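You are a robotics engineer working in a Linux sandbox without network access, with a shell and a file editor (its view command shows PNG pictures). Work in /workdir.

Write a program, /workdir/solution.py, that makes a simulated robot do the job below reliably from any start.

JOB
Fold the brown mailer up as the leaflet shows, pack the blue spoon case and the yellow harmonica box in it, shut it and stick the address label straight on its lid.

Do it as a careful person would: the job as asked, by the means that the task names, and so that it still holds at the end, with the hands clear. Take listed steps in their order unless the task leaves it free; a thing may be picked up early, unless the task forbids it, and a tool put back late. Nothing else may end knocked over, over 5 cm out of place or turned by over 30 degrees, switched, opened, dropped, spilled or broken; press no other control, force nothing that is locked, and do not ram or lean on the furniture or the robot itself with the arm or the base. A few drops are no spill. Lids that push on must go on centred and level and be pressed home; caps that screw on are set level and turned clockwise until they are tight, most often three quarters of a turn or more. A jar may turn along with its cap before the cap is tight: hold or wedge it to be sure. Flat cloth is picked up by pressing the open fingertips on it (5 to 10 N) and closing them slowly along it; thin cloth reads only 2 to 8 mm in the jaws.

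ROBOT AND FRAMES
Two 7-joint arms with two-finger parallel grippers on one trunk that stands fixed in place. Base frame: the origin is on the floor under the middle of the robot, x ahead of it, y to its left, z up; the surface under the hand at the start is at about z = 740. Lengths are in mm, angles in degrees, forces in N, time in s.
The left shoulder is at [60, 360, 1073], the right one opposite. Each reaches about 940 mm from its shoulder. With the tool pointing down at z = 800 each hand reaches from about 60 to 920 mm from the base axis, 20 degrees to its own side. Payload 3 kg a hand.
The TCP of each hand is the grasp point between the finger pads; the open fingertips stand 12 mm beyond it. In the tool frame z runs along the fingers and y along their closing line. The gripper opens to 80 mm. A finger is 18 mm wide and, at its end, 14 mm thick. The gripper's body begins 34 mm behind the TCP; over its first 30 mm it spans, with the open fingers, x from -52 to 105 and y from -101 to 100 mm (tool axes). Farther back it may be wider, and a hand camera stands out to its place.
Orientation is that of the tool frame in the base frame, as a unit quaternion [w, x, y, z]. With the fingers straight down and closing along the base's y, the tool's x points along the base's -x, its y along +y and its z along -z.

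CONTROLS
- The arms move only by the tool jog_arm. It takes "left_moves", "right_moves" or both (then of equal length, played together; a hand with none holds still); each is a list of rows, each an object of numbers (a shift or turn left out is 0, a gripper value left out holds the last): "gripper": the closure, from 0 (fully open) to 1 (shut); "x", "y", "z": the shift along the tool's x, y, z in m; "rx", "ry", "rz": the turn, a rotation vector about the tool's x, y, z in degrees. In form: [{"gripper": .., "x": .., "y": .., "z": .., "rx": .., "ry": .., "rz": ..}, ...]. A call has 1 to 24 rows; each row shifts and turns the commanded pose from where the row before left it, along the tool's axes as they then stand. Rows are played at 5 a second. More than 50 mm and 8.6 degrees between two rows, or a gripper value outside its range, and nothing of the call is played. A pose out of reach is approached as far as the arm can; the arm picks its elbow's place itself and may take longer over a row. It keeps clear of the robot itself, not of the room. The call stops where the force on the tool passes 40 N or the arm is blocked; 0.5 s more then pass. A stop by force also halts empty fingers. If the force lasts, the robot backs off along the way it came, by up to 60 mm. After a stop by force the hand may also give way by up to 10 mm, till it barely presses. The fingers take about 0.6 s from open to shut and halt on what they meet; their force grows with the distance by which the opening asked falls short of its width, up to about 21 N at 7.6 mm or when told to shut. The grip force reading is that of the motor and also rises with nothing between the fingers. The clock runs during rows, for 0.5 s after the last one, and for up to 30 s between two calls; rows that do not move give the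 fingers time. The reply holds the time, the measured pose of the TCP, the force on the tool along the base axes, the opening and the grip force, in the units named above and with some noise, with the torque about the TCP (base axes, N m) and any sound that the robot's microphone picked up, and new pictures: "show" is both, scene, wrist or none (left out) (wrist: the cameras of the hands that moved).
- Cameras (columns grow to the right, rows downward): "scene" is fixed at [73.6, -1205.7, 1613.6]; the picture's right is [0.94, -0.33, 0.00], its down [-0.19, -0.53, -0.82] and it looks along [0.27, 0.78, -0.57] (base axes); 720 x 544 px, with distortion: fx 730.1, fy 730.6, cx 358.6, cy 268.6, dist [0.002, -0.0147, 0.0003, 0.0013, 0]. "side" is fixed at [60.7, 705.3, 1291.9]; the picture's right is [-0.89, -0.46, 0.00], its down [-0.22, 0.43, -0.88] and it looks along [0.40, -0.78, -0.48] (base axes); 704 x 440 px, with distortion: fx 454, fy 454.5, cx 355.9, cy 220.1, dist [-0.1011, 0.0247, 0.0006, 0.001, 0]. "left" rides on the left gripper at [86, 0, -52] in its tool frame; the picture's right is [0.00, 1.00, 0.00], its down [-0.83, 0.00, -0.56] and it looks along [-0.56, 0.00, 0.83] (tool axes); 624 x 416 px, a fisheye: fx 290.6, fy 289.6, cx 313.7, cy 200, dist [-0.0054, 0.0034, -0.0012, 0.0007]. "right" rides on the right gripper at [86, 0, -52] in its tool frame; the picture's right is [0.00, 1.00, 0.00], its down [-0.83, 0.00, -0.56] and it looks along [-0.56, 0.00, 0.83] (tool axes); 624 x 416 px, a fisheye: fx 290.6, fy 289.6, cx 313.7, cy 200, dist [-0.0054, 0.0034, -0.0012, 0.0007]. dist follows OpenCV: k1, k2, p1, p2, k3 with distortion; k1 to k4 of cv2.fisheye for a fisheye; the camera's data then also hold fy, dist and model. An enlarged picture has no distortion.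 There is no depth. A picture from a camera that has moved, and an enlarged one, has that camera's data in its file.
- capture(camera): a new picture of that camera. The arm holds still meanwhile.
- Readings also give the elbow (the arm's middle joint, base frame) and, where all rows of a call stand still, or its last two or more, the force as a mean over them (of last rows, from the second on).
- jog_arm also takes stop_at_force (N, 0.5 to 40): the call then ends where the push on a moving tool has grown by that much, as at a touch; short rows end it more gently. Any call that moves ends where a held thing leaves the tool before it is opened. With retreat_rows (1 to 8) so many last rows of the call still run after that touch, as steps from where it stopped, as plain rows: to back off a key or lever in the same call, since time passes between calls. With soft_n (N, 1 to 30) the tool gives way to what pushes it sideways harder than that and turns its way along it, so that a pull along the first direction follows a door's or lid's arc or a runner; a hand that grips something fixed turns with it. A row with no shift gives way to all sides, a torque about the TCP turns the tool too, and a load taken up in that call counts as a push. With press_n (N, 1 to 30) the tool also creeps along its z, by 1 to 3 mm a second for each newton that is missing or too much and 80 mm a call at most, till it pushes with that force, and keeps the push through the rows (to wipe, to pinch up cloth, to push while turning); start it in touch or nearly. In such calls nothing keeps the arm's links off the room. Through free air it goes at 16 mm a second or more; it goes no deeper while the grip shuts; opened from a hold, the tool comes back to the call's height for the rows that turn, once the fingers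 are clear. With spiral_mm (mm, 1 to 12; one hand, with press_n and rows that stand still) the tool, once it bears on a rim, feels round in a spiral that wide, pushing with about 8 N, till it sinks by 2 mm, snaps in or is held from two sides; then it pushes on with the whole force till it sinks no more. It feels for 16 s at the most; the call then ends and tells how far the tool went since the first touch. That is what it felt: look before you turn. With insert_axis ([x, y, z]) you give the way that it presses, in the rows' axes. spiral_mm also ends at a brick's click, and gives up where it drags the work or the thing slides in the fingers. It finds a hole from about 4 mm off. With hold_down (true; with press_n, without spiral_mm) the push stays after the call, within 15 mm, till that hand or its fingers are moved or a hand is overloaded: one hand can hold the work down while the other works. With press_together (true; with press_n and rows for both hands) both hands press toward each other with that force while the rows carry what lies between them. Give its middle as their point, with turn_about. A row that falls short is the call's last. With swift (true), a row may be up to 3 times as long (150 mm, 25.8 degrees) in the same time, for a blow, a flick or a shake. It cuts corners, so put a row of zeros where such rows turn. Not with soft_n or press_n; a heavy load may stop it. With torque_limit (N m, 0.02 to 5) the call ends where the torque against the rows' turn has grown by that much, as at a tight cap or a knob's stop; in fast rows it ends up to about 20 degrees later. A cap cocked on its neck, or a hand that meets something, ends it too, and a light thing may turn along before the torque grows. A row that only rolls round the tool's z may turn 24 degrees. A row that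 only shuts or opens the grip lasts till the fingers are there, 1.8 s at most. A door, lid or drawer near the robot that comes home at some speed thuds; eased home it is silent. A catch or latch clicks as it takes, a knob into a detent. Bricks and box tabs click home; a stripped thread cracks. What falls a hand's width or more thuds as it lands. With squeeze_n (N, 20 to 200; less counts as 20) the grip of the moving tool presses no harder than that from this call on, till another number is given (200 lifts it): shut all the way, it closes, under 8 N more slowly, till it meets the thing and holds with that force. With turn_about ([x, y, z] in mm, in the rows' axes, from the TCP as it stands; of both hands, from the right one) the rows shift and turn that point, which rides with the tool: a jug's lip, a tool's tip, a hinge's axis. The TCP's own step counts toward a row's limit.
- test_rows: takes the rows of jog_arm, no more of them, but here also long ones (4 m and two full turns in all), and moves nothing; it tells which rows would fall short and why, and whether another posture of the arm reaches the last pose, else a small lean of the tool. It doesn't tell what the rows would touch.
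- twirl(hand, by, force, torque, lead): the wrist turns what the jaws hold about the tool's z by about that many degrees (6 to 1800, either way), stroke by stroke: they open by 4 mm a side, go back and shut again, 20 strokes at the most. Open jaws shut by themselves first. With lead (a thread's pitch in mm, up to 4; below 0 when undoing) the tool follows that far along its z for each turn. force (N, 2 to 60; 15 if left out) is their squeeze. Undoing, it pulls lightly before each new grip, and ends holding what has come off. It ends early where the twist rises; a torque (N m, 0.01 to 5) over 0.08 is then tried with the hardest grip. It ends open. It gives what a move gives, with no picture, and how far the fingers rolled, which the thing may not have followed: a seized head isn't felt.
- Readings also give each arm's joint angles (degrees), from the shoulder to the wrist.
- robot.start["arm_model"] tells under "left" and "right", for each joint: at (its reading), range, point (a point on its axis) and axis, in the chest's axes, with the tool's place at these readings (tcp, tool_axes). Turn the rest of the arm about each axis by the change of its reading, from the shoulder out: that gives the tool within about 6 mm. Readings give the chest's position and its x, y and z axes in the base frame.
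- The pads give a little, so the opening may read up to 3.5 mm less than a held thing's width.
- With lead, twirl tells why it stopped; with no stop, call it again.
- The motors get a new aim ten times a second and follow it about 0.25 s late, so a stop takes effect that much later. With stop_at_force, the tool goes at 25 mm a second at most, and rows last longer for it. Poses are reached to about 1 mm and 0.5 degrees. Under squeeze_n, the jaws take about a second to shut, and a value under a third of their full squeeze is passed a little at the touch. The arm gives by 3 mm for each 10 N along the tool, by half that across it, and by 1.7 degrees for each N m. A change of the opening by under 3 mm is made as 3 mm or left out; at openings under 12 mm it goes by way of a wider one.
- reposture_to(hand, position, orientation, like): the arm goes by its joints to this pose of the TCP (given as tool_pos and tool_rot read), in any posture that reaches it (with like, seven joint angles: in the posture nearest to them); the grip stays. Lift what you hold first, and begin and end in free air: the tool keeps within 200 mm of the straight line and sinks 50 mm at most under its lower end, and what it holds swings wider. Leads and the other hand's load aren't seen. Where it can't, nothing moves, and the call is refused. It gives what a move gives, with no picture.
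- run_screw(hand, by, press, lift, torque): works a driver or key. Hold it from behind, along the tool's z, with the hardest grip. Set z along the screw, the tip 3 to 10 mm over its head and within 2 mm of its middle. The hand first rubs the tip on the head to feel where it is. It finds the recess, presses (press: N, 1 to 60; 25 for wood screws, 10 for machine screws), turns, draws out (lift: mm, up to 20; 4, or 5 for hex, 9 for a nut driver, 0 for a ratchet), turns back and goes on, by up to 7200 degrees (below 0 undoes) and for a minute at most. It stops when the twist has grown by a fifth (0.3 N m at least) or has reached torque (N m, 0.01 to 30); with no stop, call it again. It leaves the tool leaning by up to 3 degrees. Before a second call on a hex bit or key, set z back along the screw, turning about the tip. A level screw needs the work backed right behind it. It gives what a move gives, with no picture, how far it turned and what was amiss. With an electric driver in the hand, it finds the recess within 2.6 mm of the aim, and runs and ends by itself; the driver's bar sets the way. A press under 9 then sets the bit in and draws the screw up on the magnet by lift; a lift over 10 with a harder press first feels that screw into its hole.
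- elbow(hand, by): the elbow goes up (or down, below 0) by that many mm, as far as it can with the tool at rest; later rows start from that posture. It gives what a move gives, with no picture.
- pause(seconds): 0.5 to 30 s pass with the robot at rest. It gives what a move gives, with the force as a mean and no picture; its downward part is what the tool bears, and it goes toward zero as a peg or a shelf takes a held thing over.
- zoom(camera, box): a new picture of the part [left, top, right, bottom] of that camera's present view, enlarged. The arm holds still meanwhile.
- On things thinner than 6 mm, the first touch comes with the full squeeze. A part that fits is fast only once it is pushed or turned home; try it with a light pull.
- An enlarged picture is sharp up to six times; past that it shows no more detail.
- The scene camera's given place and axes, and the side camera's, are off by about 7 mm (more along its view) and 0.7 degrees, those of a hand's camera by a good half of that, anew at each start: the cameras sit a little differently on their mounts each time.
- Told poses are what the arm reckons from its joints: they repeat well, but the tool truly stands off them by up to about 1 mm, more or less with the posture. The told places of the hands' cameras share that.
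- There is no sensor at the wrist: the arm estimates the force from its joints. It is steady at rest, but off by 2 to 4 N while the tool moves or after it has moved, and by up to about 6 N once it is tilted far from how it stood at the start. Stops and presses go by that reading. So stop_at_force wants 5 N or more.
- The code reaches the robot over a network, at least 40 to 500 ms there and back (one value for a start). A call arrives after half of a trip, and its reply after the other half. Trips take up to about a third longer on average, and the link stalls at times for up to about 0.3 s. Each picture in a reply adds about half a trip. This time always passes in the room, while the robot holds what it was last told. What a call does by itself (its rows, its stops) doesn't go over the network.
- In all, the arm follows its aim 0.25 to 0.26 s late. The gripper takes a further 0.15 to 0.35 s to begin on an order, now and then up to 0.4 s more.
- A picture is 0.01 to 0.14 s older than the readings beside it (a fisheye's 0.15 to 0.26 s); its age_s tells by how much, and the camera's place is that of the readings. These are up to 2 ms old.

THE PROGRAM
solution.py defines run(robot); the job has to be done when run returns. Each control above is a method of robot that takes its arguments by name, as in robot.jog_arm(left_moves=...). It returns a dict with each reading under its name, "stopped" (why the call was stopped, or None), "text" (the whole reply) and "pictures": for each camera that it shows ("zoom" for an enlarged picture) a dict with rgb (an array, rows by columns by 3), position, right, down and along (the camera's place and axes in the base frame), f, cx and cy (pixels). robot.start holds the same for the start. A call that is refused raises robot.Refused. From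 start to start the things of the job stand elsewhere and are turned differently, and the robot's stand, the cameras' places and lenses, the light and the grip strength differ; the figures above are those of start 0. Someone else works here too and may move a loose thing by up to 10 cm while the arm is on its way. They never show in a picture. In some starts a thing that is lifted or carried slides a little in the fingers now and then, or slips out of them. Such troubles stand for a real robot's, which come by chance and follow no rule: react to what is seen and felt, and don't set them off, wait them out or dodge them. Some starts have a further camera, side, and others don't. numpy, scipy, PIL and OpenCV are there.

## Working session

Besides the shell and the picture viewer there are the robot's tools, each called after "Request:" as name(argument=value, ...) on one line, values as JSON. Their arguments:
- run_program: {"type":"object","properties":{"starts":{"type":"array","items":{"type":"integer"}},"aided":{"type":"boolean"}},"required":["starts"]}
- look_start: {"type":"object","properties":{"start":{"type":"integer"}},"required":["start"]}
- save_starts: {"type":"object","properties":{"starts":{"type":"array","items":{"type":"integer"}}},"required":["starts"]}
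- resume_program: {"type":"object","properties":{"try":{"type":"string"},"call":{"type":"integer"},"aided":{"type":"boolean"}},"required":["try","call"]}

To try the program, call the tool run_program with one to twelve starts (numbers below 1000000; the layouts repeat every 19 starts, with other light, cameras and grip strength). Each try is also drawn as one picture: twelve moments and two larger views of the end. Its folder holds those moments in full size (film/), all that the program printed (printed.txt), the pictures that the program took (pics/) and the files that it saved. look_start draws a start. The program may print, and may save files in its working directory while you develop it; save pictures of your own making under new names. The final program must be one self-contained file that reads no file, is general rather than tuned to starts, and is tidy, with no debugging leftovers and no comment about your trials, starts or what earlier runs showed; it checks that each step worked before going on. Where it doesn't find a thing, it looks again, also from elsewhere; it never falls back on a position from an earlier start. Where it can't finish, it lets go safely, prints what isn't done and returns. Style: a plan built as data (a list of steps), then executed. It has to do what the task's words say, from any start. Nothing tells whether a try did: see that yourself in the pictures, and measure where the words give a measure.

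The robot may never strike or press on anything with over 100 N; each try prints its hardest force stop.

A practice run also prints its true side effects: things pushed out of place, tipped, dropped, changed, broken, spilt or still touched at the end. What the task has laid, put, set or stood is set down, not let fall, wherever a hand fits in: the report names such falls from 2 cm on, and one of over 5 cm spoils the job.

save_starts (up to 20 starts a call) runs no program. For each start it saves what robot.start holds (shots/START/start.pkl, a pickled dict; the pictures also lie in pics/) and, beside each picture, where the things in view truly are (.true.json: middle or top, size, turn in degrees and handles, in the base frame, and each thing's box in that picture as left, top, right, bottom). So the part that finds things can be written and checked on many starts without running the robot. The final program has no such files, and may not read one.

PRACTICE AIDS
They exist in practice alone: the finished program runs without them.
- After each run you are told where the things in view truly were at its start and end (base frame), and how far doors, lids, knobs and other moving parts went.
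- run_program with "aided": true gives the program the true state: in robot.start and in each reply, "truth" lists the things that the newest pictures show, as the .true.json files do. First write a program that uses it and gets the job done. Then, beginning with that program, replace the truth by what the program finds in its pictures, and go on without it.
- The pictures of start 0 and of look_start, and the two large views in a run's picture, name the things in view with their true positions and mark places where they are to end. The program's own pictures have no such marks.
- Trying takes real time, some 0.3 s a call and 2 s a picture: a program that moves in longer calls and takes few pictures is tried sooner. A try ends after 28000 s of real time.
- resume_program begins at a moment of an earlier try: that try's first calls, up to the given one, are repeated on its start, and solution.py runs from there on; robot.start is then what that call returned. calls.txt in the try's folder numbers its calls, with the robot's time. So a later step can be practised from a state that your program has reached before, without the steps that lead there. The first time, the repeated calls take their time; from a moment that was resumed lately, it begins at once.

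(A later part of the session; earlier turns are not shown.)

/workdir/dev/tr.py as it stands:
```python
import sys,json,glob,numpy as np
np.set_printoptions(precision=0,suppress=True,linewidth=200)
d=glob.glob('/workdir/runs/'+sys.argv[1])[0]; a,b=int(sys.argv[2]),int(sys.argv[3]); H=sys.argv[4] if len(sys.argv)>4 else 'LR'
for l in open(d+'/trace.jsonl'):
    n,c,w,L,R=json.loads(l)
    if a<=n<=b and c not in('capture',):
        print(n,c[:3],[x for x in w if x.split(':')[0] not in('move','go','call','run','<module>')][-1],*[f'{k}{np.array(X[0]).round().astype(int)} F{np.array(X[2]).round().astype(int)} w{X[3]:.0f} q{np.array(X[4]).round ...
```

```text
truly, parts that move: brown mailer right inner wall turns from 90 (shut) to 0 (open) degrees: 0 at the start, 0 to 101 on the way, 91.6 at the end; brown mailer right back ear turns from 90 (shut) to 0 (open) degrees: 0 at the start, 0 to 155 on the way, 89.6 at the end; brown mailer right wall top turns from 90 (shut) to 0 (open) degrees: 0 at the start, 0 to 98.8 on the way, 87.7 at the end; brown mailer right outer wall turns from 90 (shut) to 0 (open) degrees: 0 at the start, 0 to 90.4 on the way, 89.5 at the end; brown mailer right lid wing turns from 90 (shut) to 0 (open) degrees: 0 at the start, -1 to 160.2 on the way, 91.7 at the end; brown mailer right front ear turns from 90 (shut) to 0 (open) degrees: -0 at the start, -43.9 to 157.2 on the way, 89.6 at the end; brown mailer left lid wing turns from 90 (shut) to 0 (open) degrees: 0 at the start, -1.4 to 161.6 on the way, 92.2 at the end; brown mailer back wall turns from 90 (shut) to 0 (open) degrees: -0 at the start, -0 to 107.7 on the way, 90.6 at the end
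The mailer is folded, packed, shut and labelled.

start 53: the program ran to its end; ended at 805 s after 446 calls; force stops 0; side effects: none; picture: runs/090_start53/film.png
truly, at the start (base frame, mm): brown mailer middle [411.0, -217.0, 741.0], turned -88.0 degrees; blue spoon case middle [513.0, 204.0, 756.0], turned -44.0 degrees; brown mailer inside top [415.0, -217.0, 743.0], turned -88.0 degrees; yellow harmonica box middle [577.0, 265.0, 757.0], turned -51.0 degrees; address label middle [434.0, -564.0, 815.0], turned -71.0 degrees; brown mailer right outer wall middle [415.0, -350.0, 741.0], turned to 0.0 degrees (shut 90.0, open 0.0); brown mailer right wall top middle [416.0, -383.0, 741.0], turned to 0.0 degrees (shut 90.0, open 0.0); brown mailer right inner wall middle [417.0, -415.0, 741.0], turned to 0.0 degrees (shut 90.0, open 0.0); brown mailer right front ear middle [323.0, -348.0, 741.0], turned to -0.0 degrees (shut 90.0, open 0.0); brown mailer right back ear middle [507.0, -343.0, 741.0], turned to 0.0 degrees (shut 90.0, open 0.0); label feeder middle [468.0, -553.0, 777.0], turned -71.0 degrees; brown mailer front wall middle [318.0, -220.0, 741.0], turned to 0.0 degrees (shut 90.0, open 0.0); brown mailer back wall middle [505.0, -214.0, 741.0], turned to -0.0 degrees (shut 90.0, open 0.0); brown mailer right lid wing middle [601.0, -325.0, 741.0], turned to 0.0 degrees (shut 90.0, open 0.0); brown mailer lid middle [596.0, -211.0, 741.0], turned to 0.0 degrees (shut 90.0, open 0.0); brown mailer left lid wing middle [595.0, -98.0, 741.0], turned to 0.0 degrees (shut 90.0, open 0.0)
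truly, at the end (base frame, mm): brown mailer middle [458.0, -79.0, 741.0], turned -89.0 degrees; blue spoon case middle [499.0, -79.0, 754.0], turned -89.0 degrees; brown mailer inside top [462.0, -79.0, 743.0], turned -89.0 degrees; yellow harmonica box middle [442.0, -83.0, 755.0], turned -88.0 degrees; address label middle [456.0, -97.0, 800.0], turned -90.0 degrees; brown mailer right wall top middle [460.0, -179.0, 801.0], turned to 87.6 degrees (shut 90.0, open 0.0); brown mailer left wall top middle [455.0, 21.0, 801.0], turned to 87.4 degrees (shut 90.0, open 0.0); brown mailer right lid wing middle [460.0, -170.0, 776.0], turned to 91.9 degrees (shut 90.0, open 0.0); brown mailer left lid wing middle [456.0, 12.0, 776.0], turned to 91.5 degrees (shut 90.0, open 0.0); brown mailer right outer wall middle [460.0, -183.0, 771.0], turned to 89.5 degrees (shut 90.0, open 0.0); brown mailer right inner wall middle [460.0, -175.0, 772.0], turned to 91.7 degrees (shut 90.0, open 0.0); brown mailer left outer wall middle [455.0, 24.0, 771.0], turned to 89.5 degrees (shut 90.0, open 0.0); brown mailer left inner wall middle [456.0, 17.0, 772.0], turned to 91.9 degrees (shut 90.0, open 0.0); brown mailer left back ear middle [491.0, 22.0, 769.0], turned to 89.6 degrees (shut 90.0, open 0.0); brown mailer right back ear middle [495.0, -178.0, 769.0], turned to 89.6 degrees (shut 90.0, open 0.0); brown mailer right front ear middle [424.0, -180.0, 770.0], turned to 89.6 degrees (shut 90.0, open 0.0)
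truly, parts that move: brown mailer right outer wall turns from 90 (shut) to 0 (open) degrees: 0 at the start, 0 to 90.4 on the way, 89.5 at the end; brown mailer right wall top turns from 90 (shut) to 0 (open) degrees: 0 at the start, 0 to 99 on the way, 87.6 at the end; brown mailer right inner wall turns from 90 (shut) to 0 (open) degrees: 0 at the start, 0 to 109.3 on the way, 91.7 at the end; brown mailer right front ear turns from 90 (shut) to 0 (open) degrees: -0 at the start, -46.1 to 153.6 on the way, 89.6 at the end; brown mailer right back ear turns from 90 (shut) to 0 (open) degrees: 0 at the start, 0 to 154.4 on the way, 89.6 at the end; brown mailer front wall turns from 90 (shut) to 0 (open) degrees: 0 at the start, 0 to 151.4 on the way, 89.4 at the end; brown mailer back wall turns from 90 (shut) to 0 (open) degrees: -0 at the start, -0 to 106.8 on the way, 90.6 at the end; brown mailer right lid wing turns from 90 (shut) to 0 (open) degrees: 0 at the start, -0.9 to 161.1 on the way, 91.9 at the end
The mailer is folded, packed, shut and labelled.

start 54: the program ran to its end; ended at 903 s after 445 calls; force stops 0; side effects: none; picture: runs/090_start54/film.png
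truly, at the start (base frame, mm): brown mailer middle [353.0, -74.0, 741.0], turned -79.0 degrees; blue spoon case middle [505.0, 298.0, 756.0], turned -72.0 degrees; brown mailer inside top [357.0, -74.0, 743.0], turned -79.0 degrees; yellow harmonica box middle [590.0, 320.0, 757.0], turned -79.0 degrees; address label middle [396.0, -412.0, 815.0], turned -74.0 degrees; label feeder middle [430.0, -402.0, 777.0], turned -74.0 degrees; sold tray middle [548.0, 309.0, 745.0], turned -75.0 degrees; brown mailer right back ear middle [467.0, -183.0, 741.0], turned to 0.0 degrees (shut 90.0, open 0.0); brown mailer right inner wall middle [390.0, -269.0, 741.0], turned to 0.0 degrees (shut 90.0, open 0.0); brown mailer right wall top middle [384.0, -237.0, 741.0], turned to 0.0 degrees (shut 90.0, open 0.0); brown mailer right lid wing middle [558.0, -151.0, 741.0], turned to 0.0 degrees (shut 90.0, open 0.0); brown mailer right outer wall middle [378.0, -205.0, 741.0], turned to 0.0 degrees (shut 90.0, open 0.0); brown mailer left lid wing middle [515.0, 73.0, 741.0], turned to 0.0 degrees (shut 90.0, open 0.0); brown mailer back wall middle [445.0, -57.0, 741.0], turned to -0.0 degrees (shut 90.0, open 0.0); brown mailer right front ear middle [286.0, -218.0, 741.0], turned to -0.0 degrees (shut 90.0, open 0.0); brown mailer lid middle [535.0, -39.0, 741.0], turned to 0.0 degrees (shut 90.0, open 0.0)
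truly, at the end (base frame, mm): brown mailer middle [466.0, 4.0, 741.0], turned -89.0 degrees; blue spoon case middle [506.0, 1.0, 754.0], turned -89.0 degrees; brown mailer inside top [470.0, 4.0, 743.0], turned -89.0 degrees; yellow harmonica box middle [447.0, 4.0, 755.0], turned -89.0 degrees; address label middle [463.0, -13.0, 800.0], turned -89.0 degrees; brown mailer right wall top middle [467.0, -96.0, 801.0], turned to 88.9 degrees (shut 90.0, open 0.0); brown mailer left wall top middle [464.0, 104.0, 801.0], turned to 86.5 degrees (shut 90.0, open 0.0); brown mailer right lid wing middle [467.0, -87.0, 776.0], turned to 93.4 degrees (shut 90.0, open 0.0); brown mailer left lid wing middle [464.0, 95.0, 776.0], turned to 93.8 degrees (shut 90.0, open 0.0); brown mailer right outer wall middle [467.0, -100.0, 771.0], turned to 89.5 degrees (shut 90.0, open 0.0); brown mailer left outer wall middle [464.0, 108.0, 771.0], turned to 89.5 degrees (shut 90.0, open 0.0); brown mailer right inner wall middle [467.0, -92.0, 772.0], turned to 90.4 degrees (shut 90.0, open 0.0); brown mailer left inner wall middle [464.0, 100.0, 772.0], turned to 92.8 degrees (shut 90.0, open 0.0); brown mailer right back ear middle [502.0, -96.0, 769.0], turned to 89.6 degrees (shut 90.0, open 0.0); brown mailer left back ear middle [499.0, 105.0, 769.0], turned to 89.6 degrees (shut 90.0, open 0.0); brown mailer right front ear middle [432.0, -97.0, 770.0], turned to 89.6 degrees (shut 90.0, open 0.0)
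truly, parts that move: brown mailer right back ear turns from 90 (shut) to 0 (open) degrees: 0 at the start, 0 to 154.7 on the way, 89.6 at the end; brown mailer right inner wall turns from 90 (shut) to 0 (open) degrees: 0 at the start, 0 to 109.1 on the way, 90.4 at the end; brown mailer right wall top turns from 90 (shut) to 0 (open) degrees: 0 at the start, 0 to 98.7 on the way, 88.9 at the end; brown mailer right lid wing turns from 90 (shut) to 0 (open) degrees: 0 at the start, -0.8 to 162.3 on the way, 93.4 at the end; brown mailer right outer wall turns from 90 (shut) to 0 (open) degrees: 0 at the start, 0 to 90.4 on the way, 89.5 at the end; brown mailer left lid wing turns from 90 (shut) to 0 (open) degrees: 0 at the start, -1 to 163.2 on the way, 93.8 at the end; brown mailer back wall turns from 90 (shut) to 0 (open) degrees: -0 at the start, -0 to 107.7 on the way, 90.6 at the end; brown mailer right front ear turns from 90 (shut) to 0 (open) degrees: -0 at the start, -36.5 to 156.6 on the way, 89.6 at the end
The mailer is folded, packed, shut and labelled.

start 55: the program ran to its end; ended at 536 s after 287 calls; force stops 3, the hardest at 42 N; side effects: none; picture: runs/090_start55/film.png
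truly, at the start (base frame, mm): brown mailer middle [382.0, 49.0, 741.0], turned -75.0 degrees; blue spoon case middle [376.0, 442.0, 756.0], turned -137.0 degrees; brown mailer inside top [386.0, 50.0, 743.0], turned -75.0 degrees; yellow harmonica box middle [433.0, 375.0, 757.0], turned -144.0 degrees; address label middle [376.0, -316.0, 815.0], turned -69.0 degrees; brown mailer right back ear middle [505.0, -51.0, 741.0], turned to 0.0 degrees (shut 90.0, open 0.0); brown mailer right inner wall middle [434.0, -142.0, 741.0], turned to 0.0 degrees (shut 90.0, open 0.0); brown mailer right wall top middle [425.0, -111.0, 741.0], turned to 0.0 degrees (shut 90.0, open 0.0); brown mailer right lid wing middle [592.0, -12.0, 741.0], turned to 0.0 degrees (shut 90.0, open 0.0); brown mailer right outer wall middle [417.0, -79.0, 741.0], turned to 0.0 degrees (shut 90.0, open 0.0); sold tray middle [404.0, 408.0, 745.0], turned -140.0 degrees; label feeder middle [409.0, -303.0, 777.0], turned -69.0 degrees; brown mailer back wall middle [473.0, 74.0, 741.0], turned to -0.0 degrees (shut 90.0, open 0.0); brown mailer right front ear middle [327.0, -99.0, 741.0], turned to -0.0 degrees (shut 90.0, open 0.0); brown mailer lid middle [561.0, 98.0, 741.0], turned to 0.0 degrees (shut 90.0, open 0.0); brown mailer tuck flap middle [646.0, 121.0, 741.0], turned to -0.0 degrees (shut 90.0, open 0.0)
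truly, at the end (base frame, mm): brown mailer middle [528.0, 4.0, 741.0], turned -88.0 degrees; blue spoon case middle [376.0, 442.0, 756.0], turned -137.0 degrees; brown mailer inside top [532.0, 4.0, 743.0], turned -88.0 degrees; yellow harmonica box middle [433.0, 375.0, 757.0], turned -144.0 degrees; address label middle [376.0, -316.0, 815.0], turned -69.0 degrees; brown mailer right inner wall middle [534.0, -138.0, 813.0], turned to 1.4 degrees (shut 90.0, open 0.0); brown mailer left front ear middle [488.0, 104.0, 770.0], turned to 87.6 degrees (shut 90.0, open 0.0); brown mailer left back ear middle [580.0, 107.0, 781.0], turned to 88.0 degrees (shut 90.0, open 0.0); brown mailer right wall top middle [534.0, -145.0, 781.0], turned to 63.5 degrees (shut 90.0, open 0.0); brown mailer left outer wall middle [523.0, 136.0, 747.0], turned to 9.7 degrees (shut 90.0, open 0.0); brown mailer right front ear middle [496.0, -100.0, 770.0], turned to 84.4 degrees (shut 90.0, open 0.0); brown mailer left wall top middle [522.0, 169.0, 752.0], turned to 0.3 degrees (shut 90.0, open 0.0); brown mailer right outer wall middle [533.0, -123.0, 760.0], turned to 37.8 degrees (shut 90.0, open 0.0); brown mailer left lid wing middle [656.0, 123.0, 844.0], turned to -1.4 degrees (shut 90.0, open 0.0); brown mailer left inner wall middle [520.0, 201.0, 758.0], turned to 0.0 degrees (shut 90.0, open 0.0); brown mailer front wall middle [464.0, 1.0, 771.0], turned to 88.5 degrees (shut 90.0, open 0.0)
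truly, parts that move: brown mailer right back ear turns from 90 (shut) to 0 (open) degrees: 0 at the start, 0 to 156.1 on the way, 89.6 at the end; brown mailer right inner wall turns from 90 (shut) to 0 (open) degrees: 0 at the start, -1 to 13 on the way, 1.4 at the end; brown mailer right wall top turns from 90 (shut) to 0 (open) degrees: 0 at the start, 0 to 115.1 on the way, 63.5 at the end; brown mailer right lid wing turns from 90 (shut) to 0 (open) degrees: 0 at the start, -1 to 1.4 on the way, -0.3 at the end; brown mailer right outer wall turns from 90 (shut) to 0 (open) degrees: 0 at the start, 0 to 90.4 on the way, 37.8 at the end; brown mailer back wall turns from 90 (shut) to 0 (open) degrees: -0 at the start, -0 to 108.3 on the way, 72 at the end; brown mailer right front ear turns from 90 (shut) to 0 (open) degrees: -0 at the start, -67.9 to 154.6 on the way, 84.4 at the end; brown mailer lid turns from 90 (shut) to 0 (open) degrees: 0 at the start, -1.3 to 7.8 on the way, -0.3 at the end
crease the back wall: INJECTED lifted
turn in the right ears: stopped in row 7 (left hand): the force on the tool passed its limit at 42 N (the read
fold the right side: INJECTED astride
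fold the right side: stopped in row 8 (right hand): the force on the tool passed its limit at 40 N (the readin
fold the right side: stopped in row 10 (right hand): the force on the tool passed its limit at 41 N (the readi
Not done:

start 56: the program ran to its end; ended at 254 s after 156 calls; force stops 3, the hardest at 40 N; side effects: none; picture: runs/090_start56/film.png
truly, at the start (base frame, mm): brown mailer middle [486.0, -87.0, 741.0], turned -66.0 degrees; blue spoon case middle [509.0, 349.0, 756.0], turned -132.0 degrees; brown mailer inside top [490.0, -85.0, 743.0], turned -66.0 degrees; yellow harmonica box middle [572.0, 287.0, 757.0], turned -139.0 degrees; address label middle [558.0, -388.0, 815.0], turned -93.0 degrees; brown mailer right outer wall middle [541.0, -208.0, 741.0], turned to 0.0 degrees (shut 90.0, open 0.0); brown mailer right wall top middle [555.0, -238.0, 741.0], turned to 0.0 degrees (shut 90.0, open 0.0); brown mailer right front ear middle [455.0, -242.0, 741.0], turned to -0.0 degrees (shut 90.0, open 0.0); brown mailer right inner wall middle [568.0, -267.0, 741.0], turned to 0.0 degrees (shut 90.0, open 0.0); brown mailer right back ear middle [623.0, -166.0, 741.0], turned to 0.0 degrees (shut 90.0, open 0.0); label feeder middle [593.0, -389.0, 777.0], turned -93.0 degrees; brown mailer front wall middle [401.0, -125.0, 741.0], turned to 0.0 degrees (shut 90.0, open 0.0); sold tray middle [540.0, 318.0, 745.0], turned -135.0 degrees; brown mailer back wall middle [571.0, -48.0, 741.0], turned to -0.0 degrees (shut 90.0, open 0.0); brown mailer right lid wing middle [703.0, -113.0, 741.0], turned to 0.0 degrees (shut 90.0, open 0.0); brown mailer left lid wing middle [609.0, 94.0, 741.0], turned to 0.0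 degrees (shut 90.0, open 0.0)
truly, at the end (base frame, mm): brown mailer middle [521.0, -19.0, 741.0], turned -90.0 degrees; blue spoon case middle [511.0, 356.0, 756.0], turned -128.0 degrees; brown mailer inside top [525.0, -19.0, 743.0], turned -90.0 degrees; yellow harmonica box middle [578.0, 299.0, 757.0], turned -135.0 degrees; address label middle [559.0, -389.0, 815.0], turned -95.0 degrees; brown mailer left front ear middle [448.0, 109.0, 769.0], turned to -11.7 degrees (shut 90.0, open 0.0); brown mailer right lid wing middle [662.0, -133.0, 837.0], turned to -0.7 degrees (shut 90.0, open 0.0); brown mailer front wall middle [453.0, -19.0, 771.0], turned to 83.0 degrees (shut 90.0, open 0.0); brown mailer right back ear middle [602.0, -148.0, 764.0], turned to 0.4 degrees (shut 90.0, open 0.0); brown mailer left outer wall middle [521.0, 114.0, 742.0], turned to 0.1 degrees (shut 90.0, open 0.0); brown mailer left wall top middle [521.0, 147.0, 742.0], turned to 0.5 degrees (shut 90.0, open 0.0); brown mailer right inner wall middle [521.0, -218.0, 742.0], turned to -0.0 degrees (shut 90.0, open 0.0); brown mailer left inner wall middle [521.0, 179.0, 742.0], turned to -0.0 degrees (shut 90.0, open 0.0); brown mailer right wall top middle [521.0, -185.0, 742.0], turned to 0.0 degrees (shut 90.0, open 0.0); brown mailer left back ear middle [603.0, 109.0, 763.0], turned to -0.7 degrees (shut 90.0, open 0.0); label feeder middle [595.0, -392.0, 777.0], turned -95.0 degrees
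truly, parts that move: brown mailer right outer wall turns from 90 (shut) to 0 (open) degrees: 0 at the start, 0 to 0.6 on the way, 0 at the end; brown mailer right wall top turns from 90 (shut) to 0 (open) degrees: 0 at the start, 0 to 0 on the way, 0 at the end; brown mailer right front ear turns from 90 (shut) to 0 (open) degrees: -0 at the start, -28.4 to 0.2 on the way, -11.7 at the end; brown mailer right inner wall turns from 90 (shut) to 0 (open) degrees: 0 at the start, 0 to 0 on the way, -0 at the end; brown mailer right back ear turns from 90 (shut) to 0 (open) degrees: 0 at the start, 0 to 0.5 on the way, 0.4 at the end; brown mailer front wall turns from 90 (shut) to 0 (open) degrees: 0 at the start, 0 to 147.2 on the way, 83 at the end; brown mailer back wall turns from 90 (shut) to 0 (open) degrees: -0 at the start, -0 to 107.5 on the way, 51.1 at the end; brown mailer right lid wing turns from 90 (shut) to 0 (open) degrees: 0 at the start, -0.8 to 0.5 on the way, -0.7 at the end
turn in the right ears: stopped in row 6 (right hand): the force on the tool passed its limit at 40 N (the rea
turn in the right ears: stopped in row 6 (right hand): the force on the tool passed its limit at 40 N (the rea
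turn in the right ears: stopped in row 6 (right hand): the force on the tool passed its limit at 40 N (the rea
Not done:

start 62: the program ran to its end; ended at 835 s after 454 calls; force stops 0; side effects: none; picture: runs/090_start62/film.png
truly, at the start (base frame, mm): brown mailer middle [354.0, -90.0, 741.0], turned -118.0 degrees; blue spoon case middle [344.0, 321.0, 756.0], turned -156.0 degrees; brown mailer inside top [357.0, -92.0, 743.0], turned -118.0 degrees; yellow harmonica box middle [376.0, 239.0, 757.0], turned -163.0 degrees; address label middle [327.0, -431.0, 815.0], turned -115.0 degrees; brown mailer lid middle [517.0, -178.0, 741.0], turned to 0.0 degrees (shut 90.0, open 0.0); brown mailer back wall middle [436.0, -135.0, 741.0], turned to -0.0 degrees (shut 90.0, open 0.0); brown mailer right lid wing middle [465.0, -279.0, 741.0], turned to 0.0 degrees (shut 90.0, open 0.0); brown mailer right back ear middle [374.0, -247.0, 741.0], turned to 0.0 degrees (shut 90.0, open 0.0); brown mailer tuck flap middle [595.0, -220.0, 741.0], turned to -0.0 degrees (shut 90.0, open 0.0); brown mailer left lid wing middle [573.0, -79.0, 741.0], turned to 0.0 degrees (shut 90.0, open 0.0); brown mailer left back ear middle [496.0, -21.0, 741.0], turned to 0.0 degrees (shut 90.0, open 0.0); brown mailer right outer wall middle [291.0, -207.0, 741.0], turned to 0.0 degrees (shut 90.0, open 0.0); brown mailer right wall top middle [275.0, -236.0, 741.0], turned to 0.0 degrees (shut 90.0, open 0.0); brown mailer right inner wall middle [260.0, -265.0, 741.0], turned to 0.0 degrees (shut 90.0, open 0.0); brown mailer left outer wall middle [417.0, 27.0, 741.0], turned to 0.0 degrees (shut 90.0, open 0.0)
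truly, at the end (base frame, mm): brown mailer middle [466.0, -6.0, 741.0], turned -89.0 degrees; blue spoon case middle [506.0, -10.0, 754.0], turned 91.0 degrees; brown mailer inside top [470.0, -5.0, 743.0], turned -89.0 degrees; yellow harmonica box middle [448.0, -5.0, 755.0], turned 91.0 degrees; address label middle [464.0, -27.0, 800.0], turned -89.0 degrees; brown mailer right wall top middle [467.0, -106.0, 801.0], turned to 88.1 degrees (shut 90.0, open 0.0); brown mailer left wall top middle [464.0, 95.0, 801.0], turned to 88.5 degrees (shut 90.0, open 0.0); brown mailer right lid wing middle [467.0, -96.0, 776.0], turned to 94.1 degrees (shut 90.0, open 0.0); brown mailer left lid wing middle [465.0, 85.0, 776.0], turned to 93.7 degrees (shut 90.0, open 0.0); brown mailer right outer wall middle [467.0, -109.0, 771.0], turned to 89.5 degrees (shut 90.0, open 0.0); brown mailer right inner wall middle [467.0, -102.0, 772.0], turned to 91.2 degrees (shut 90.0, open 0.0); brown mailer left outer wall middle [464.0, 98.0, 771.0], turned to 89.5 degrees (shut 90.0, open 0.0); brown mailer right back ear middle [503.0, -105.0, 769.0], turned to 89.6 degrees (shut 90.0, open 0.0); brown mailer left inner wall middle [464.0, 91.0, 772.0], turned to 90.8 degrees (shut 90.0, open 0.0); brown mailer left back ear middle [499.0, 95.0, 769.0], turned to 89.6 degrees (shut 90.0, open 0.0); brown mailer right front ear middle [432.0, -106.0, 770.0], turned to 89.6 degrees (shut 90.0, open 0.0)
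truly, parts that move: brown mailer lid turns from 90 (shut) to 0 (open) degrees: 0 at the start, -107.5 to 91.5 on the way, 91.5 at the end; brown mailer back wall turns from 90 (shut) to 0 (open) degrees: -0 at the start, -0 to 106.5 on the way, 90.6 at the end; brown mailer right lid wing turns from 90 (shut) to 0 (open) degrees: 0 at the start, -1.1 to 164.7 on the way, 94.1 at the end; brown mailer right back ear turns from 90 (shut) to 0 (open) degrees: 0 at the start, 0 to 156.7 on the way, 89.6 at the end; brown mailer tuck flap turns from 90 (shut) to 0 (open) degrees: -0 at the start, -0.7 to 112.6 on the way, 88 at the end; brown mailer left lid wing turns from 90 (shut) to 0 (open) degrees: 0 at the start, -1.5 to 163.8 on the way, 93.7 at the end; brown mailer left back ear turns from 90 (shut) to 0 (open) degrees: 0 at the start, 0 to 155.8 on the way, 89.6 at the end; brown mailer right outer wall turns from 90 (shut) to 0 (open) degrees: 0 at the start, 0 to 90.4 on the way, 89.5 at the end
The mailer is folded, packed, shut and labelled.

start 65: the program ran to its end; ended at 466 s after 263 calls; force stops 0; side effects: none; picture: runs/090_start65/film.png
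truly, at the start (base frame, mm): brown mailer middle [449.0, -86.0, 741.0], turned -109.0 degrees; blue spoon case middle [463.0, 241.0, 756.0], turned 94.0 degrees; brown mailer inside top [453.0, -87.0, 743.0], turned -109.0 degrees; yellow harmonica box middle [375.0, 239.0, 757.0], turned 87.0 degrees; address label middle [442.0, -494.0, 815.0], turned -74.0 degrees; brown mailer right lid wing middle [588.0, -255.0, 741.0], turned to 0.0 degrees (shut 90.0, open 0.0); brown mailer left inner wall middle [514.0, 101.0, 741.0], turned to 0.0 degrees (shut 90.0, open 0.0); brown mailer left wall top middle [503.0, 71.0, 741.0], turned to 0.0 degrees (shut 90.0, open 0.0); brown mailer left outer wall middle [493.0, 40.0, 741.0], turned to 0.0 degrees (shut 90.0, open 0.0); brown mailer left back ear middle [578.0, 5.0, 741.0], turned to 0.0 degrees (shut 90.0, open 0.0); brown mailer right back ear middle [494.0, -237.0, 741.0], turned to 0.0 degrees (shut 90.0, open 0.0); brown mailer lid middle [624.0, -147.0, 741.0], turned to 0.0 degrees (shut 90.0, open 0.0); brown mailer tuck flap middle [707.0, -176.0, 741.0], turned to -0.0 degrees (shut 90.0, open 0.0); brown mailer left front ear middle [404.0, 66.0, 741.0], turned to -0.0 degrees (shut 90.0, open 0.0); brown mailer back wall middle [537.0, -117.0, 741.0], turned to -0.0 degrees (shut 90.0, open 0.0); sold tray middle [419.0, 240.0, 745.0], turned 91.0 degrees
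truly, at the end (base frame, mm): brown mailer middle [525.0, -108.0, 741.0], turned -91.0 degrees; blue spoon case middle [463.0, 241.0, 756.0], turned 94.0 degrees; brown mailer inside top [529.0, -108.0, 743.0], turned -91.0 degrees; yellow harmonica box middle [375.0, 239.0, 757.0], turned 87.0 degrees; address label middle [442.0, -494.0, 815.0], turned -74.0 degrees; brown mailer tuck flap middle [693.0, -111.0, 924.0], turned to 1.2 degrees (shut 90.0, open 0.0); brown mailer right lid wing middle [648.0, -224.0, 848.0], turned to -1.4 degrees (shut 90.0, open 0.0); brown mailer left lid wing middle [653.0, 3.0, 848.0], turned to -1.4 degrees (shut 90.0, open 0.0); brown mailer right inner wall middle [523.0, -220.0, 807.0], turned to 56.0 degrees (shut 90.0, open 0.0); brown mailer lid middle [650.0, -111.0, 847.0], turned to -0.9 degrees (shut 90.0, open 0.0); brown mailer right wall top middle [523.0, -247.0, 791.0], turned to 47.8 degrees (shut 90.0, open 0.0); brown mailer right back ear middle [576.0, -213.0, 780.0], turned to 81.9 degrees (shut 90.0, open 0.0); brown mailer left back ear middle [580.0, -9.0, 780.0], turned to 89.1 degrees (shut 90.0, open 0.0); brown mailer right front ear middle [486.0, -208.0, 772.0], turned to 87.8 degrees (shut 90.0, open 0.0); brown mailer right outer wall middle [523.0, -230.0, 765.0], turned to 51.5 degrees (shut 90.0, open 0.0); brown mailer left front ear middle [490.0, -7.0, 772.0], turned to 88.5 degrees (shut 90.0, open 0.0)
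truly, parts that move: brown mailer right lid wing turns from 90 (shut) to 0 (open) degrees: 0 at the start, -1.4 to 1.4 on the way, -1.4 at the end; brown mailer left inner wall turns from 90 (shut) to 0 (open) degrees: 0 at the start, -0.2 to 0.1 on the way, -0.2 at the end; brown mailer left wall top turns from 90 (shut) to 0 (open) degrees: 0 at the start, -0.4 to 0.2 on the way, -0.4 at the end; brown mailer left outer wall turns from 90 (shut) to 0 (open) degrees: 0 at the start, 0 to 23.5 on the way, 7.8 at the end; brown mailer left back ear turns from 90 (shut) to 0 (open) degrees: 0 at the start, 0 to 155.7 on the way, 89.1 at the end; brown mailer right back ear turns from 90 (shut) to 0 (open) degrees: 0 at the start, 0 to 155 on the way, 81.9 at the end; brown mailer lid turns from 90 (shut) to 0 (open) degrees: 0 at the start, -0.9 to 8.3 on the way, -0.9 at the end; brown mailer tuck flap turns from 90 (shut) to 0 (open) degrees: -0 at the start, -0 to 1.9 on the way, 1.2 at the end
raise the back wall: INJECTED under
fold the right side: INJECTED shut
fold the left side: INJECTED rolled
fold the left side: the mailer is not to be seen as it should lie
fold the left side: the mailer is not to be seen as it should lie
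Not done:

start 68: the program ran to its end; ended at 587 s after 292 calls; force stops 2, the hardest at 40 N; side effects: sold box front is still touched; picture: runs/090_start68/film.png
truly, at the start (base frame, mm): brown mailer middle [482.0, -138.0, 741.0], turned -60.0 degrees; blue spoon case middle [464.0, 211.0, 756.0], turned -36.0 degrees; brown mailer inside top [486.0, -136.0, 743.0], turned -60.0 degrees; yellow harmonica box middle [519.0, 280.0, 757.0], turned -43.0 degrees; address label middle [540.0, -571.0, 815.0], turned -71.0 degrees; brown mailer right inner wall middle [582.0, -309.0, 741.0], turned to 0.0 degrees (shut 90.0, open 0.0); brown mailer right wall top middle [566.0, -281.0, 741.0], turned to 0.0 degrees (shut 90.0, open 0.0); brown mailer right front ear middle [468.0, -296.0, 741.0], turned to -0.0 degrees (shut 90.0, open 0.0); brown mailer right outer wall middle [549.0, -253.0, 741.0], turned to 0.0 degrees (shut 90.0, open 0.0); label feeder middle [574.0, -560.0, 777.0], turned -71.0 degrees; brown mailer right back ear middle [627.0, -203.0, 741.0], turned to 0.0 degrees (shut 90.0, open 0.0); brown mailer left lid wing middle [586.0, 54.0, 741.0], turned to 0.0 degrees (shut 90.0, open 0.0); brown mailer left back ear middle [497.0, 19.0, 741.0], turned to 0.0 degrees (shut 90.0, open 0.0); sold tray middle [491.0, 246.0, 745.0], turned -39.0 degrees; brown mailer front wall middle [402.0, -186.0, 741.0], turned to 0.0 degrees (shut 90.0, open 0.0); brown mailer left inner wall middle [382.0, 32.0, 741.0], turned to 0.0 degrees (shut 90.0, open 0.0)
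truly, at the end (base frame, mm): brown mailer middle [506.0, -97.0, 776.0], turned -94.0 degrees; blue spoon case middle [466.0, 215.0, 756.0], turned -35.0 degrees; brown mailer inside top [510.0, -97.0, 775.0], turned -94.0 degrees; yellow harmonica box middle [520.0, 284.0, 757.0], turned -42.0 degrees; address label middle [540.0, -571.0, 815.0], turned -71.0 degrees; brown mailer right front ear middle [484.0, -197.0, 825.0], turned to 86.8 degrees (shut 90.0, open 0.0); brown mailer left front ear middle [496.0, 4.0, 825.0], turned to 88.6 degrees (shut 90.0, open 0.0); brown mailer right inner wall middle [535.0, -212.0, 832.0], turned to 47.6 degrees (shut 90.0, open 0.0); brown mailer right wall top middle [524.0, -238.0, 818.0], turned to 51.9 degrees (shut 90.0, open 0.0); brown mailer right outer wall middle [511.0, -219.0, 795.0], turned to 51.5 degrees (shut 90.0, open 0.0); brown mailer left outer wall middle [517.0, 35.0, 779.0], turned to 7.1 degrees (shut 90.0, open 0.0); brown mailer left wall top middle [521.0, 68.0, 783.0], turned to 0.9 degrees (shut 90.0, open 0.0); brown mailer left back ear middle [584.0, -1.0, 777.0], turned to 88.8 degrees (shut 90.0, open 0.0); brown mailer front wall middle [464.0, -94.0, 837.0], turned to 81.3 degrees (shut 90.0, open 0.0); brown mailer right back ear middle [571.0, -202.0, 777.0], turned to 88.5 degrees (shut 90.0, open 0.0); brown mailer left inner wall middle [525.0, 99.0, 786.0], turned to 0.1 degrees (shut 90.0, open 0.0)
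truly, parts that move: brown mailer right inner wall turns from 90 (shut) to 0 (open) degrees: 0 at the start, 0 to 84.7 on the way, 47.6 at the end; brown mailer right wall top turns from 90 (shut) to 0 (open) degrees: 0 at the start, 0 to 98.6 on the way, 51.9 at the end; brown mailer right front ear turns from 90 (shut) to 0 (open) degrees: -0 at the start, -27.9 to 156.9 on the way, 86.8 at the end; brown mailer right outer wall turns from 90 (shut) to 0 (open) degrees: 0 at the start, 0 to 90.5 on the way, 51.5 at the end; brown mailer right back ear turns from 90 (shut) to 0 (open) degrees: 0 at the start, 0 to 155.1 on the way, 88.5 at the end; brown mailer left lid wing turns from 90 (shut) to 0 (open) degrees: 0 at the start, -0.5 to 1.2 on the way, -0.5 at the end; brown mailer left back ear turns from 90 (shut) to 0 (open) degrees: 0 at the start, 0 to 154.3 on the way, 88.8 at the end; brown mailer front wall turns from 90 (shut) to 0 (open) degrees: 0 at the start, 0 to 146.9 on the way, 81.3 at the end
raise the front wall: INJECTED lift
raise the back wall: INJECTED held
turn in the right ears: INJECTED ear
fold the right side: INJECTED 250
the right hand could not draw back: stopped in row 7 (left hand): the force on the tool passed its limit at 40
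fold the right side: a hand cannot rise
fold the right side: the right wall is not in the jaws
Not done:

start 57: the program ran to its end; ended at 949 s after 453 calls; force stops 0; side effects: none; picture: runs/090_start57/film.png
truly, at the start (base frame, mm): brown mailer middle [456.0, -197.0, 741.0], turned -41.0 degrees; blue spoon case middle [379.0, 305.0, 756.0], turned -179.0 degrees; brown mailer inside top [458.0, -194.0, 743.0], turned -41.0 degrees; yellow harmonica box middle [376.0, 217.0, 757.0], turned 174.0 degrees; address label middle [412.0, -521.0, 815.0], turned -59.0 degrees; brown mailer right front ear middle [492.0, -351.0, 741.0], turned to -0.0 degrees (shut 90.0, open 0.0); label feeder middle [442.0, -503.0, 777.0], turned -59.0 degrees; brown mailer right outer wall middle [556.0, -285.0, 741.0], turned to 0.0 degrees (shut 90.0, open 0.0); brown mailer right wall top middle [581.0, -307.0, 741.0], turned to 0.0 degrees (shut 90.0, open 0.0); brown mailer front wall middle [394.0, -268.0, 741.0], turned to 0.0 degrees (shut 90.0, open 0.0); brown mailer right inner wall middle [605.0, -328.0, 741.0], turned to 0.0 degrees (shut 90.0, open 0.0); brown mailer left back ear middle [420.0, -43.0, 741.0], turned to 0.0 degrees (shut 90.0, open 0.0); brown mailer left lid wing middle [493.0, 18.0, 741.0], turned to 0.0 degrees (shut 90.0, open 0.0); brown mailer right back ear middle [613.0, -213.0, 741.0], turned to 0.0 degrees (shut 90.0, open 0.0); brown mailer left inner wall middle [307.0, -67.0, 741.0], turned to 0.0 degrees (shut 90.0, open 0.0); brown mailer left wall top middle [331.0, -88.0, 741.0], turned to 0.0 degrees (shut 90.0, open 0.0)
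truly, at the end (base frame, mm): brown mailer middle [459.0, -34.0, 741.0], turned -89.0 degrees; blue spoon case middle [500.0, -36.0, 754.0], turned 90.0 degrees; brown mailer inside top [463.0, -34.0, 743.0], turned -89.0 degrees; yellow harmonica box middle [438.0, -34.0, 755.0], turned 92.0 degrees; address label middle [457.0, -54.0, 800.0], turned -90.0 degrees; brown mailer right wall top middle [460.0, -134.0, 801.0], turned to 86.1 degrees (shut 90.0, open 0.0); brown mailer left wall top middle [458.0, 67.0, 801.0], turned to 88.3 degrees (shut 90.0, open 0.0); brown mailer right lid wing middle [460.0, -125.0, 776.0], turned to 92.5 degrees (shut 90.0, open 0.0); brown mailer left lid wing middle [459.0, 58.0, 776.0], turned to 92.3 degrees (shut 90.0, open 0.0); brown mailer right outer wall middle [460.0, -137.0, 771.0], turned to 89.5 degrees (shut 90.0, open 0.0); brown mailer right inner wall middle [460.0, -130.0, 772.0], turned to 93.2 degrees (shut 90.0, open 0.0); brown mailer left outer wall middle [458.0, 70.0, 771.0], turned to 89.5 degrees (shut 90.0, open 0.0); brown mailer left inner wall middle [458.0, 63.0, 772.0], turned to 91.0 degrees (shut 90.0, open 0.0); brown mailer right back ear middle [495.0, -133.0, 769.0], turned to 89.6 degrees (shut 90.0, open 0.0); brown mailer left back ear middle [493.0, 67.0, 769.0], turned to 89.6 degrees (shut 90.0, open 0.0); brown mailer right front ear middle [425.0, -134.0, 770.0], turned to 89.6 degrees (shut 90.0, open 0.0)
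truly, parts that move: brown mailer right front ear turns from 90 (shut) to 0 (open) degrees: -0 at the start, -61.6 to 155.3 on the way, 89.6 at the end; brown mailer right outer wall turns from 90 (shut) to 0 (open) degrees: 0 at the start, 0 to 90.4 on the way, 89.5 at the end; brown mailer right wall top turns from 90 (shut) to 0 (open) degrees: 0 at the start, 0 to 99.1 on the way, 86.1 at the end; brown mailer front wall turns from 90 (shut) to 0 (open) degrees: 0 at the start, 0 to 156 on the way, 89.7 at the end; brown mailer right inner wall turns from 90 (shut) to 0 (open) degrees: 0 at the start, 0 to 103.2 on the way, 93.2 at the end; brown mailer left back ear turns from 90 (shut) to 0 (open) degrees: 0 at the start, -0.6 to 156.1 on the way, 89.6 at the end; brown mailer left lid wing turns from 90 (shut) to 0 (open) degrees: 0 at the start, -0.2 to 160.2 on the way, 92.3 at the end; brown mailer right back ear turns from 90 (shut) to 0 (open) degrees: 0 at the start, 0 to 153.5 on the way, 89.6 at the end
The mailer is folded, packed, shut and labelled.

start 59: the program ran to its end; ended at 860 s after 437 calls; force stops 0; side effects: none; picture: runs/090_start59/film.png
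truly, at the start (base frame, mm): brown mailer middle [379.0, -101.0, 741.0], turned -88.0 degrees; blue spoon case middle [537.0, 272.0, 756.0], turned 67.0 degrees; brown mailer inside top [383.0, -101.0, 743.0], turned -88.0 degrees; yellow harmonica box middle [458.0, 311.0, 757.0], turned 60.0 degrees; address label middle [393.0, -478.0, 815.0], turned -58.0 degrees; brown mailer right back ear middle [476.0, -226.0, 741.0], turned to 0.0 degrees (shut 90.0, open 0.0); brown mailer right lid wing middle [570.0, -208.0, 741.0], turned to 0.0 degrees (shut 90.0, open 0.0); brown mailer left lid wing middle [562.0, 19.0, 741.0], turned to 0.0 degrees (shut 90.0, open 0.0); brown mailer right inner wall middle [386.0, -299.0, 741.0], turned to 0.0 degrees (shut 90.0, open 0.0); brown mailer right wall top middle [385.0, -267.0, 741.0], turned to 0.0 degrees (shut 90.0, open 0.0); brown mailer right outer wall middle [384.0, -234.0, 741.0], turned to 0.0 degrees (shut 90.0, open 0.0); label feeder middle [423.0, -459.0, 777.0], turned -58.0 degrees; brown mailer left back ear middle [467.0, 31.0, 741.0], turned to 0.0 degrees (shut 90.0, open 0.0); sold tray middle [497.0, 292.0, 745.0], turned 64.0 degrees; brown mailer back wall middle [473.0, -98.0, 741.0], turned to -0.0 degrees (shut 90.0, open 0.0); brown mailer left inner wall middle [372.0, 97.0, 741.0], turned to 0.0 degrees (shut 90.0, open 0.0)
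truly, at the end (base frame, mm): brown mailer middle [462.0, -12.0, 741.0], turned -88.0 degrees; blue spoon case middle [503.0, -13.0, 754.0], turned 92.0 degrees; brown mailer inside top [466.0, -12.0, 743.0], turned -88.0 degrees; yellow harmonica box middle [445.0, -15.0, 755.0], turned 93.0 degrees; address label middle [459.0, -32.0, 800.0], turned -89.0 degrees; brown mailer right wall top middle [465.0, -112.0, 801.0], turned to 87.7 degrees (shut 90.0, open 0.0); brown mailer left wall top middle [458.0, 88.0, 801.0], turned to 86.7 degrees (shut 90.0, open 0.0); brown mailer right lid wing middle [465.0, -103.0, 776.0], turned to 90.8 degrees (shut 90.0, open 0.0); brown mailer left lid wing middle [459.0, 79.0, 776.0], turned to 92.0 degrees (shut 90.0, open 0.0); brown mailer right outer wall middle [465.0, -115.0, 771.0], turned to 89.5 degrees (shut 90.0, open 0.0); brown mailer right inner wall middle [465.0, -108.0, 772.0], turned to 91.6 degrees (shut 90.0, open 0.0); brown mailer left outer wall middle [458.0, 92.0, 771.0], turned to 89.5 degrees (shut 90.0, open 0.0); brown mailer left inner wall middle [458.0, 85.0, 772.0], turned to 92.6 degrees (shut 90.0, open 0.0); brown mailer left back ear middle [493.0, 90.0, 769.0], turned to 89.6 degrees (shut 90.0, open 0.0); brown mailer right back ear middle [500.0, -111.0, 769.0], turned to 89.6 degrees (shut 90.0, open 0.0); brown mailer right front ear middle [430.0, -113.0, 770.0], turned to 89.6 degrees (shut 90.0, open 0.0)
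truly, parts that move: brown mailer right back ear turns from 90 (shut) to 0 (open) degrees: 0 at the start, 0 to 154.2 on the way, 89.6 at the end; brown mailer right lid wing turns from 90 (shut) to 0 (open) degrees: 0 at the start, -1.4 to 158.5 on the way, 90.8 at the end; brown mailer left lid wing turns from 90 (shut) to 0 (open) degrees: 0 at the start, -1.5 to 160.5 on the way, 92 at the end; brown mailer right inner wall turns from 90 (shut) to 0 (open) degrees: 0 at the start, 0 to 109 on the way, 91.6 at the end; brown mailer right wall top turns from 90 (shut) to 0 (open) degrees: 0 at the start, -0.1 to 99 on the way, 87.7 at the end; brown mailer right outer wall turns from 90 (shut) to 0 (open) degrees: 0 at the start, 0 to 90.4 on the way, 89.5 at the end; brown mailer left back ear turns from 90 (shut) to 0 (open) degrees: 0 at the start, 0 to 156.3 on the way, 89.6 at the end; brown mailer back wall turns from 90 (shut) to 0 (open) degrees: -0 at the start, -0 to 107.3 on the way, 90.6 at the end
The mailer is folded, packed, shut and labelled.
```

```bash
cd /workdir; grep -v shows runs/090_start56/log.txt | awk '/^== 4 /{f=1} f' | cut -c1-220 | head -14; python3 dev/tr.py 090_start56 121 128; echo '### 55';  grep -v shows runs/090_start55/log.txt | awk '/^== 3 /{f=1} /^== 6 /{f=0} f' | cut -c1-220 | head -30
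```

```text
== 4 raise the back wall (call 87, 138 s) 
      site [436. -40.] blocked 0
[89] under   L(-76 -63 48)F(-1 -1 0)w3 q20,7,4 R(85 251 82)F(2 -4 0)w0 q28,36,34 box(-1 1 2|-0|0) back=31
[97] held    L(-78 -8 17)F(-2 -2 16)w70 q-39,-60,-7 R(85 250 82)F(2 -5 -2)w0 q28,36,34 box(-1 1 1|1|0) fron=83
[100] over    L(-78 -8 17)F(-1 -0 15)w70 q-39,-60,-7 R(72 4 200)F(-0 -3 2)w0 q43,72,41 box(-2 2 1|2|0) back=108 ltop=1 lid=8
[108] look    sup 0.60/0.59 moved(-2 2|1.5) back~56 | box(-0 0 2|0|0) back=57 lid=1
== 5 turn in the right ears (call 108, 185 s) 
      site [520. -20.] blocked 42
[112] pinch   L(-76 -64 48)F(-1 -2 2)w3 q22,-2,4 R(142 15 241)F(-0 -2 -2)w80 q33,11,46 box(-1 0 2|0|0) fron=90 back=54
      via [436.6 -37. ] -88 [478.5 -48.5] [520. -20.] cost 60 instead of 65
[116] look    sup 0.67/0.66 moved(-1 -2|0.1) back~51 | box(-0 1 2|-0|0) 
  TEXT[118] stopped in row 6 (right hand): the force on the tool passed its limit at 40 N (the readings are from after the stop); the commanded pose is now the measured one
turn in the right ears: stopped in row 6 (right hand): the force on the tool passed its limit at 40 N (the readings are from after the stop); the commanded pose is now the measured one
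   at ['fold_ears:948', 'go:183', 'move:208']
121 jog grip:186 L[456 68 857] F[-2 0 -2] w23 q[3 14 31 143 4 21 -60] R[634 -209 787] F[-3 -1 0] w20 q[-15 39 26 114 7 34 -78]
122 jog let_go:1447 L[456 68 857] F[-2 0 -2] w23 q[3 14 31 143 4 21 -60] R[642 -232 853] F[-4 -1 -2] w20 q[-19 31 28 115 9 42 -80]
123 jog travel:256 L[538 121 982] F[0 1 -2] w80 q[-2 5 29 127 -3 49 -61] R[538 -160 983] F[-3 -1 0] w80 q[-11 2 33 131 0 48 -67]
124 pau wait:160 L[539 121 982] F[0 1 -2] w80 q[-2 5 29 127 -3 49 -61] R[538 -160 983] F[-3 0 0] w80 q[-11 2 33 131 0 48 -67]
127 jog travel:256 L[455 56 827] F[-2 0 1] w40 q[6 20 28 141 -3 16 -55] R[538 -159 983] F[-3 0 -3] w80 q[-11 2 33 131 0 48 -67]
128 jog take_front:830 L[456 56 787] F[-2 0 2] w40 q[10 26 23 140 -7 11 -53] R[538 -160 983] F[-2 -1 -3] w80 q[-11 2 33 131 0 48 -67]
### 55
== 3 crease the back wall (call 67, 107 s) 
      site [380.   4.] blocked 5
[71] pinch   L(-77 -64 48)F(-1 1 -0)w3 q24,31,2 R(139 30 242)F(-1 -1 -0)w80 q28,7,46 box(-1 -0 2|-0|0) 
      via [414.1  13.4] -92 [397.    8.7] [380.   4.] cost 16 instead of 16
[75] look    sup 0.80/0.79 moved(-0 -1|-0.3) | box(-1 1 2|0|0) 
[79] held    L(-76 -64 48)F(-2 1 -0)w3 q28,34,-2 R(66 88 18)F(2 -4 11)w34 q24,-8,40 box(-1 0 2|0|0) 
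[81] lifted  L(-77 49 144)F(-5 -1 0)w3 q19,22,87 R(66 89 18)F(0 -2 11)w34 q24,-8,39 box(-1 38 60|0|65) back=64 fron=81
crease the back wall: INJECTED lifted
   at ['crease_back:886', 'log:1544']
[81] FAILED  L(-77 49 144)F(-5 -1 0)w3 q19,22,87 R(66 89 18)F(0 -2 11)w34 q24,-8,39 box(-1 38 60|0|65) 
[90] look    sup 0.74/0.74 moved(-1 0|0.3) base~-28 back~27 lid~1 | box(-1 8 32|0|28) back=27 fron=84
== 4 raise the back wall (call 90, 148 s) 
      site [380.   4.] blocked 5
[94] pinch   L(-77 -28 100)F(-3 1 2)w3 q27,27,45 R(141 61 238)F(0 -1 0)w80 q26,7,45 box(-2 9 32|0|28) fron=90
[98] look    sup 0.63/0.63 moved(-1 1|0.6) lid~-1 | box(-1 -0 2|-1|0) 
[100] under   L(-76 -63 46)F(-3 -1 1)w3 q29,29,-2 R(87 249 79)F(1 -2 -1)w0 q26,47,29 box(-1 1 2|0|0) back=30
[109] held    L(-79 -7 18)F(-4 1 17)w70 q154,22,-17 R(87 248 79)F(-0 -2 -1)w0 q26,47,29 box(-2 2 1|0|0) 
[112] over    L(-79 -7 18)F(-2 2 17)w69 q154,22,-17 R(73 4 196)F(0 -2 -0)w0 q37,80,36 box(-3 3 1|1|0) back=108 lid=8
[118] look    sup 0.82/0.82 moved(-2 2|1.3) back~56 lid~2 | box(-1 0 1|0|0) back=57 lid=1
== 5 turn in the right ears (call 118, 209 s) 
      site [520.   0.] blocked 1
[122] pinch   L(-77 -63 46)F(-3 -1 0)w3 q28,14,-4 R(143 54 238)F(-1 -1 -0)w79 q29,8,46 box(-1 1 2|0|0) back=54
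      via [381.7   8.4] -88 [450.8   4.2] [520.   0.] cost 56 instead of 56
[126] look    sup 0.54/0.54 moved(4 -8|-6.7) back~54 lid~-0 | box(-0 0 2|-0|0) 
[130] ear     L(-75 -64 46)F(-2 2 -1)w3 q19,6,10 R(70 58 40)F(0 -1 0)w0 q-8,20,24 box(-7 9 2|7|0) 
  TEXT[134] stopped in row 7 (left hand): the force on the tool passed its limit at 42 N (the readings are from after the stop); the commanded pose is now the measured one
turn in the right ears: stopped in row 7 (left hand): the force on the tool passed its limit at 42 N (the readings are from after the stop); the commanded pose is now the measured one
   at ['fold_ears:949', 'go:183', 'move:208']
[134] FAILED  L(-88 -63 47)F(-3 1 1)w3 q19,6,10 R(92 -21 42)F(5 1 1)w0 q14,16,12 box(-25 10 2|8|0) rfear=117
[144] look    sup 0.71/0.68 moved(-28 9|7.1) back~50 lid~1 | box(0 1 1|-0|0) back=51 rfear=78 fron=87
```

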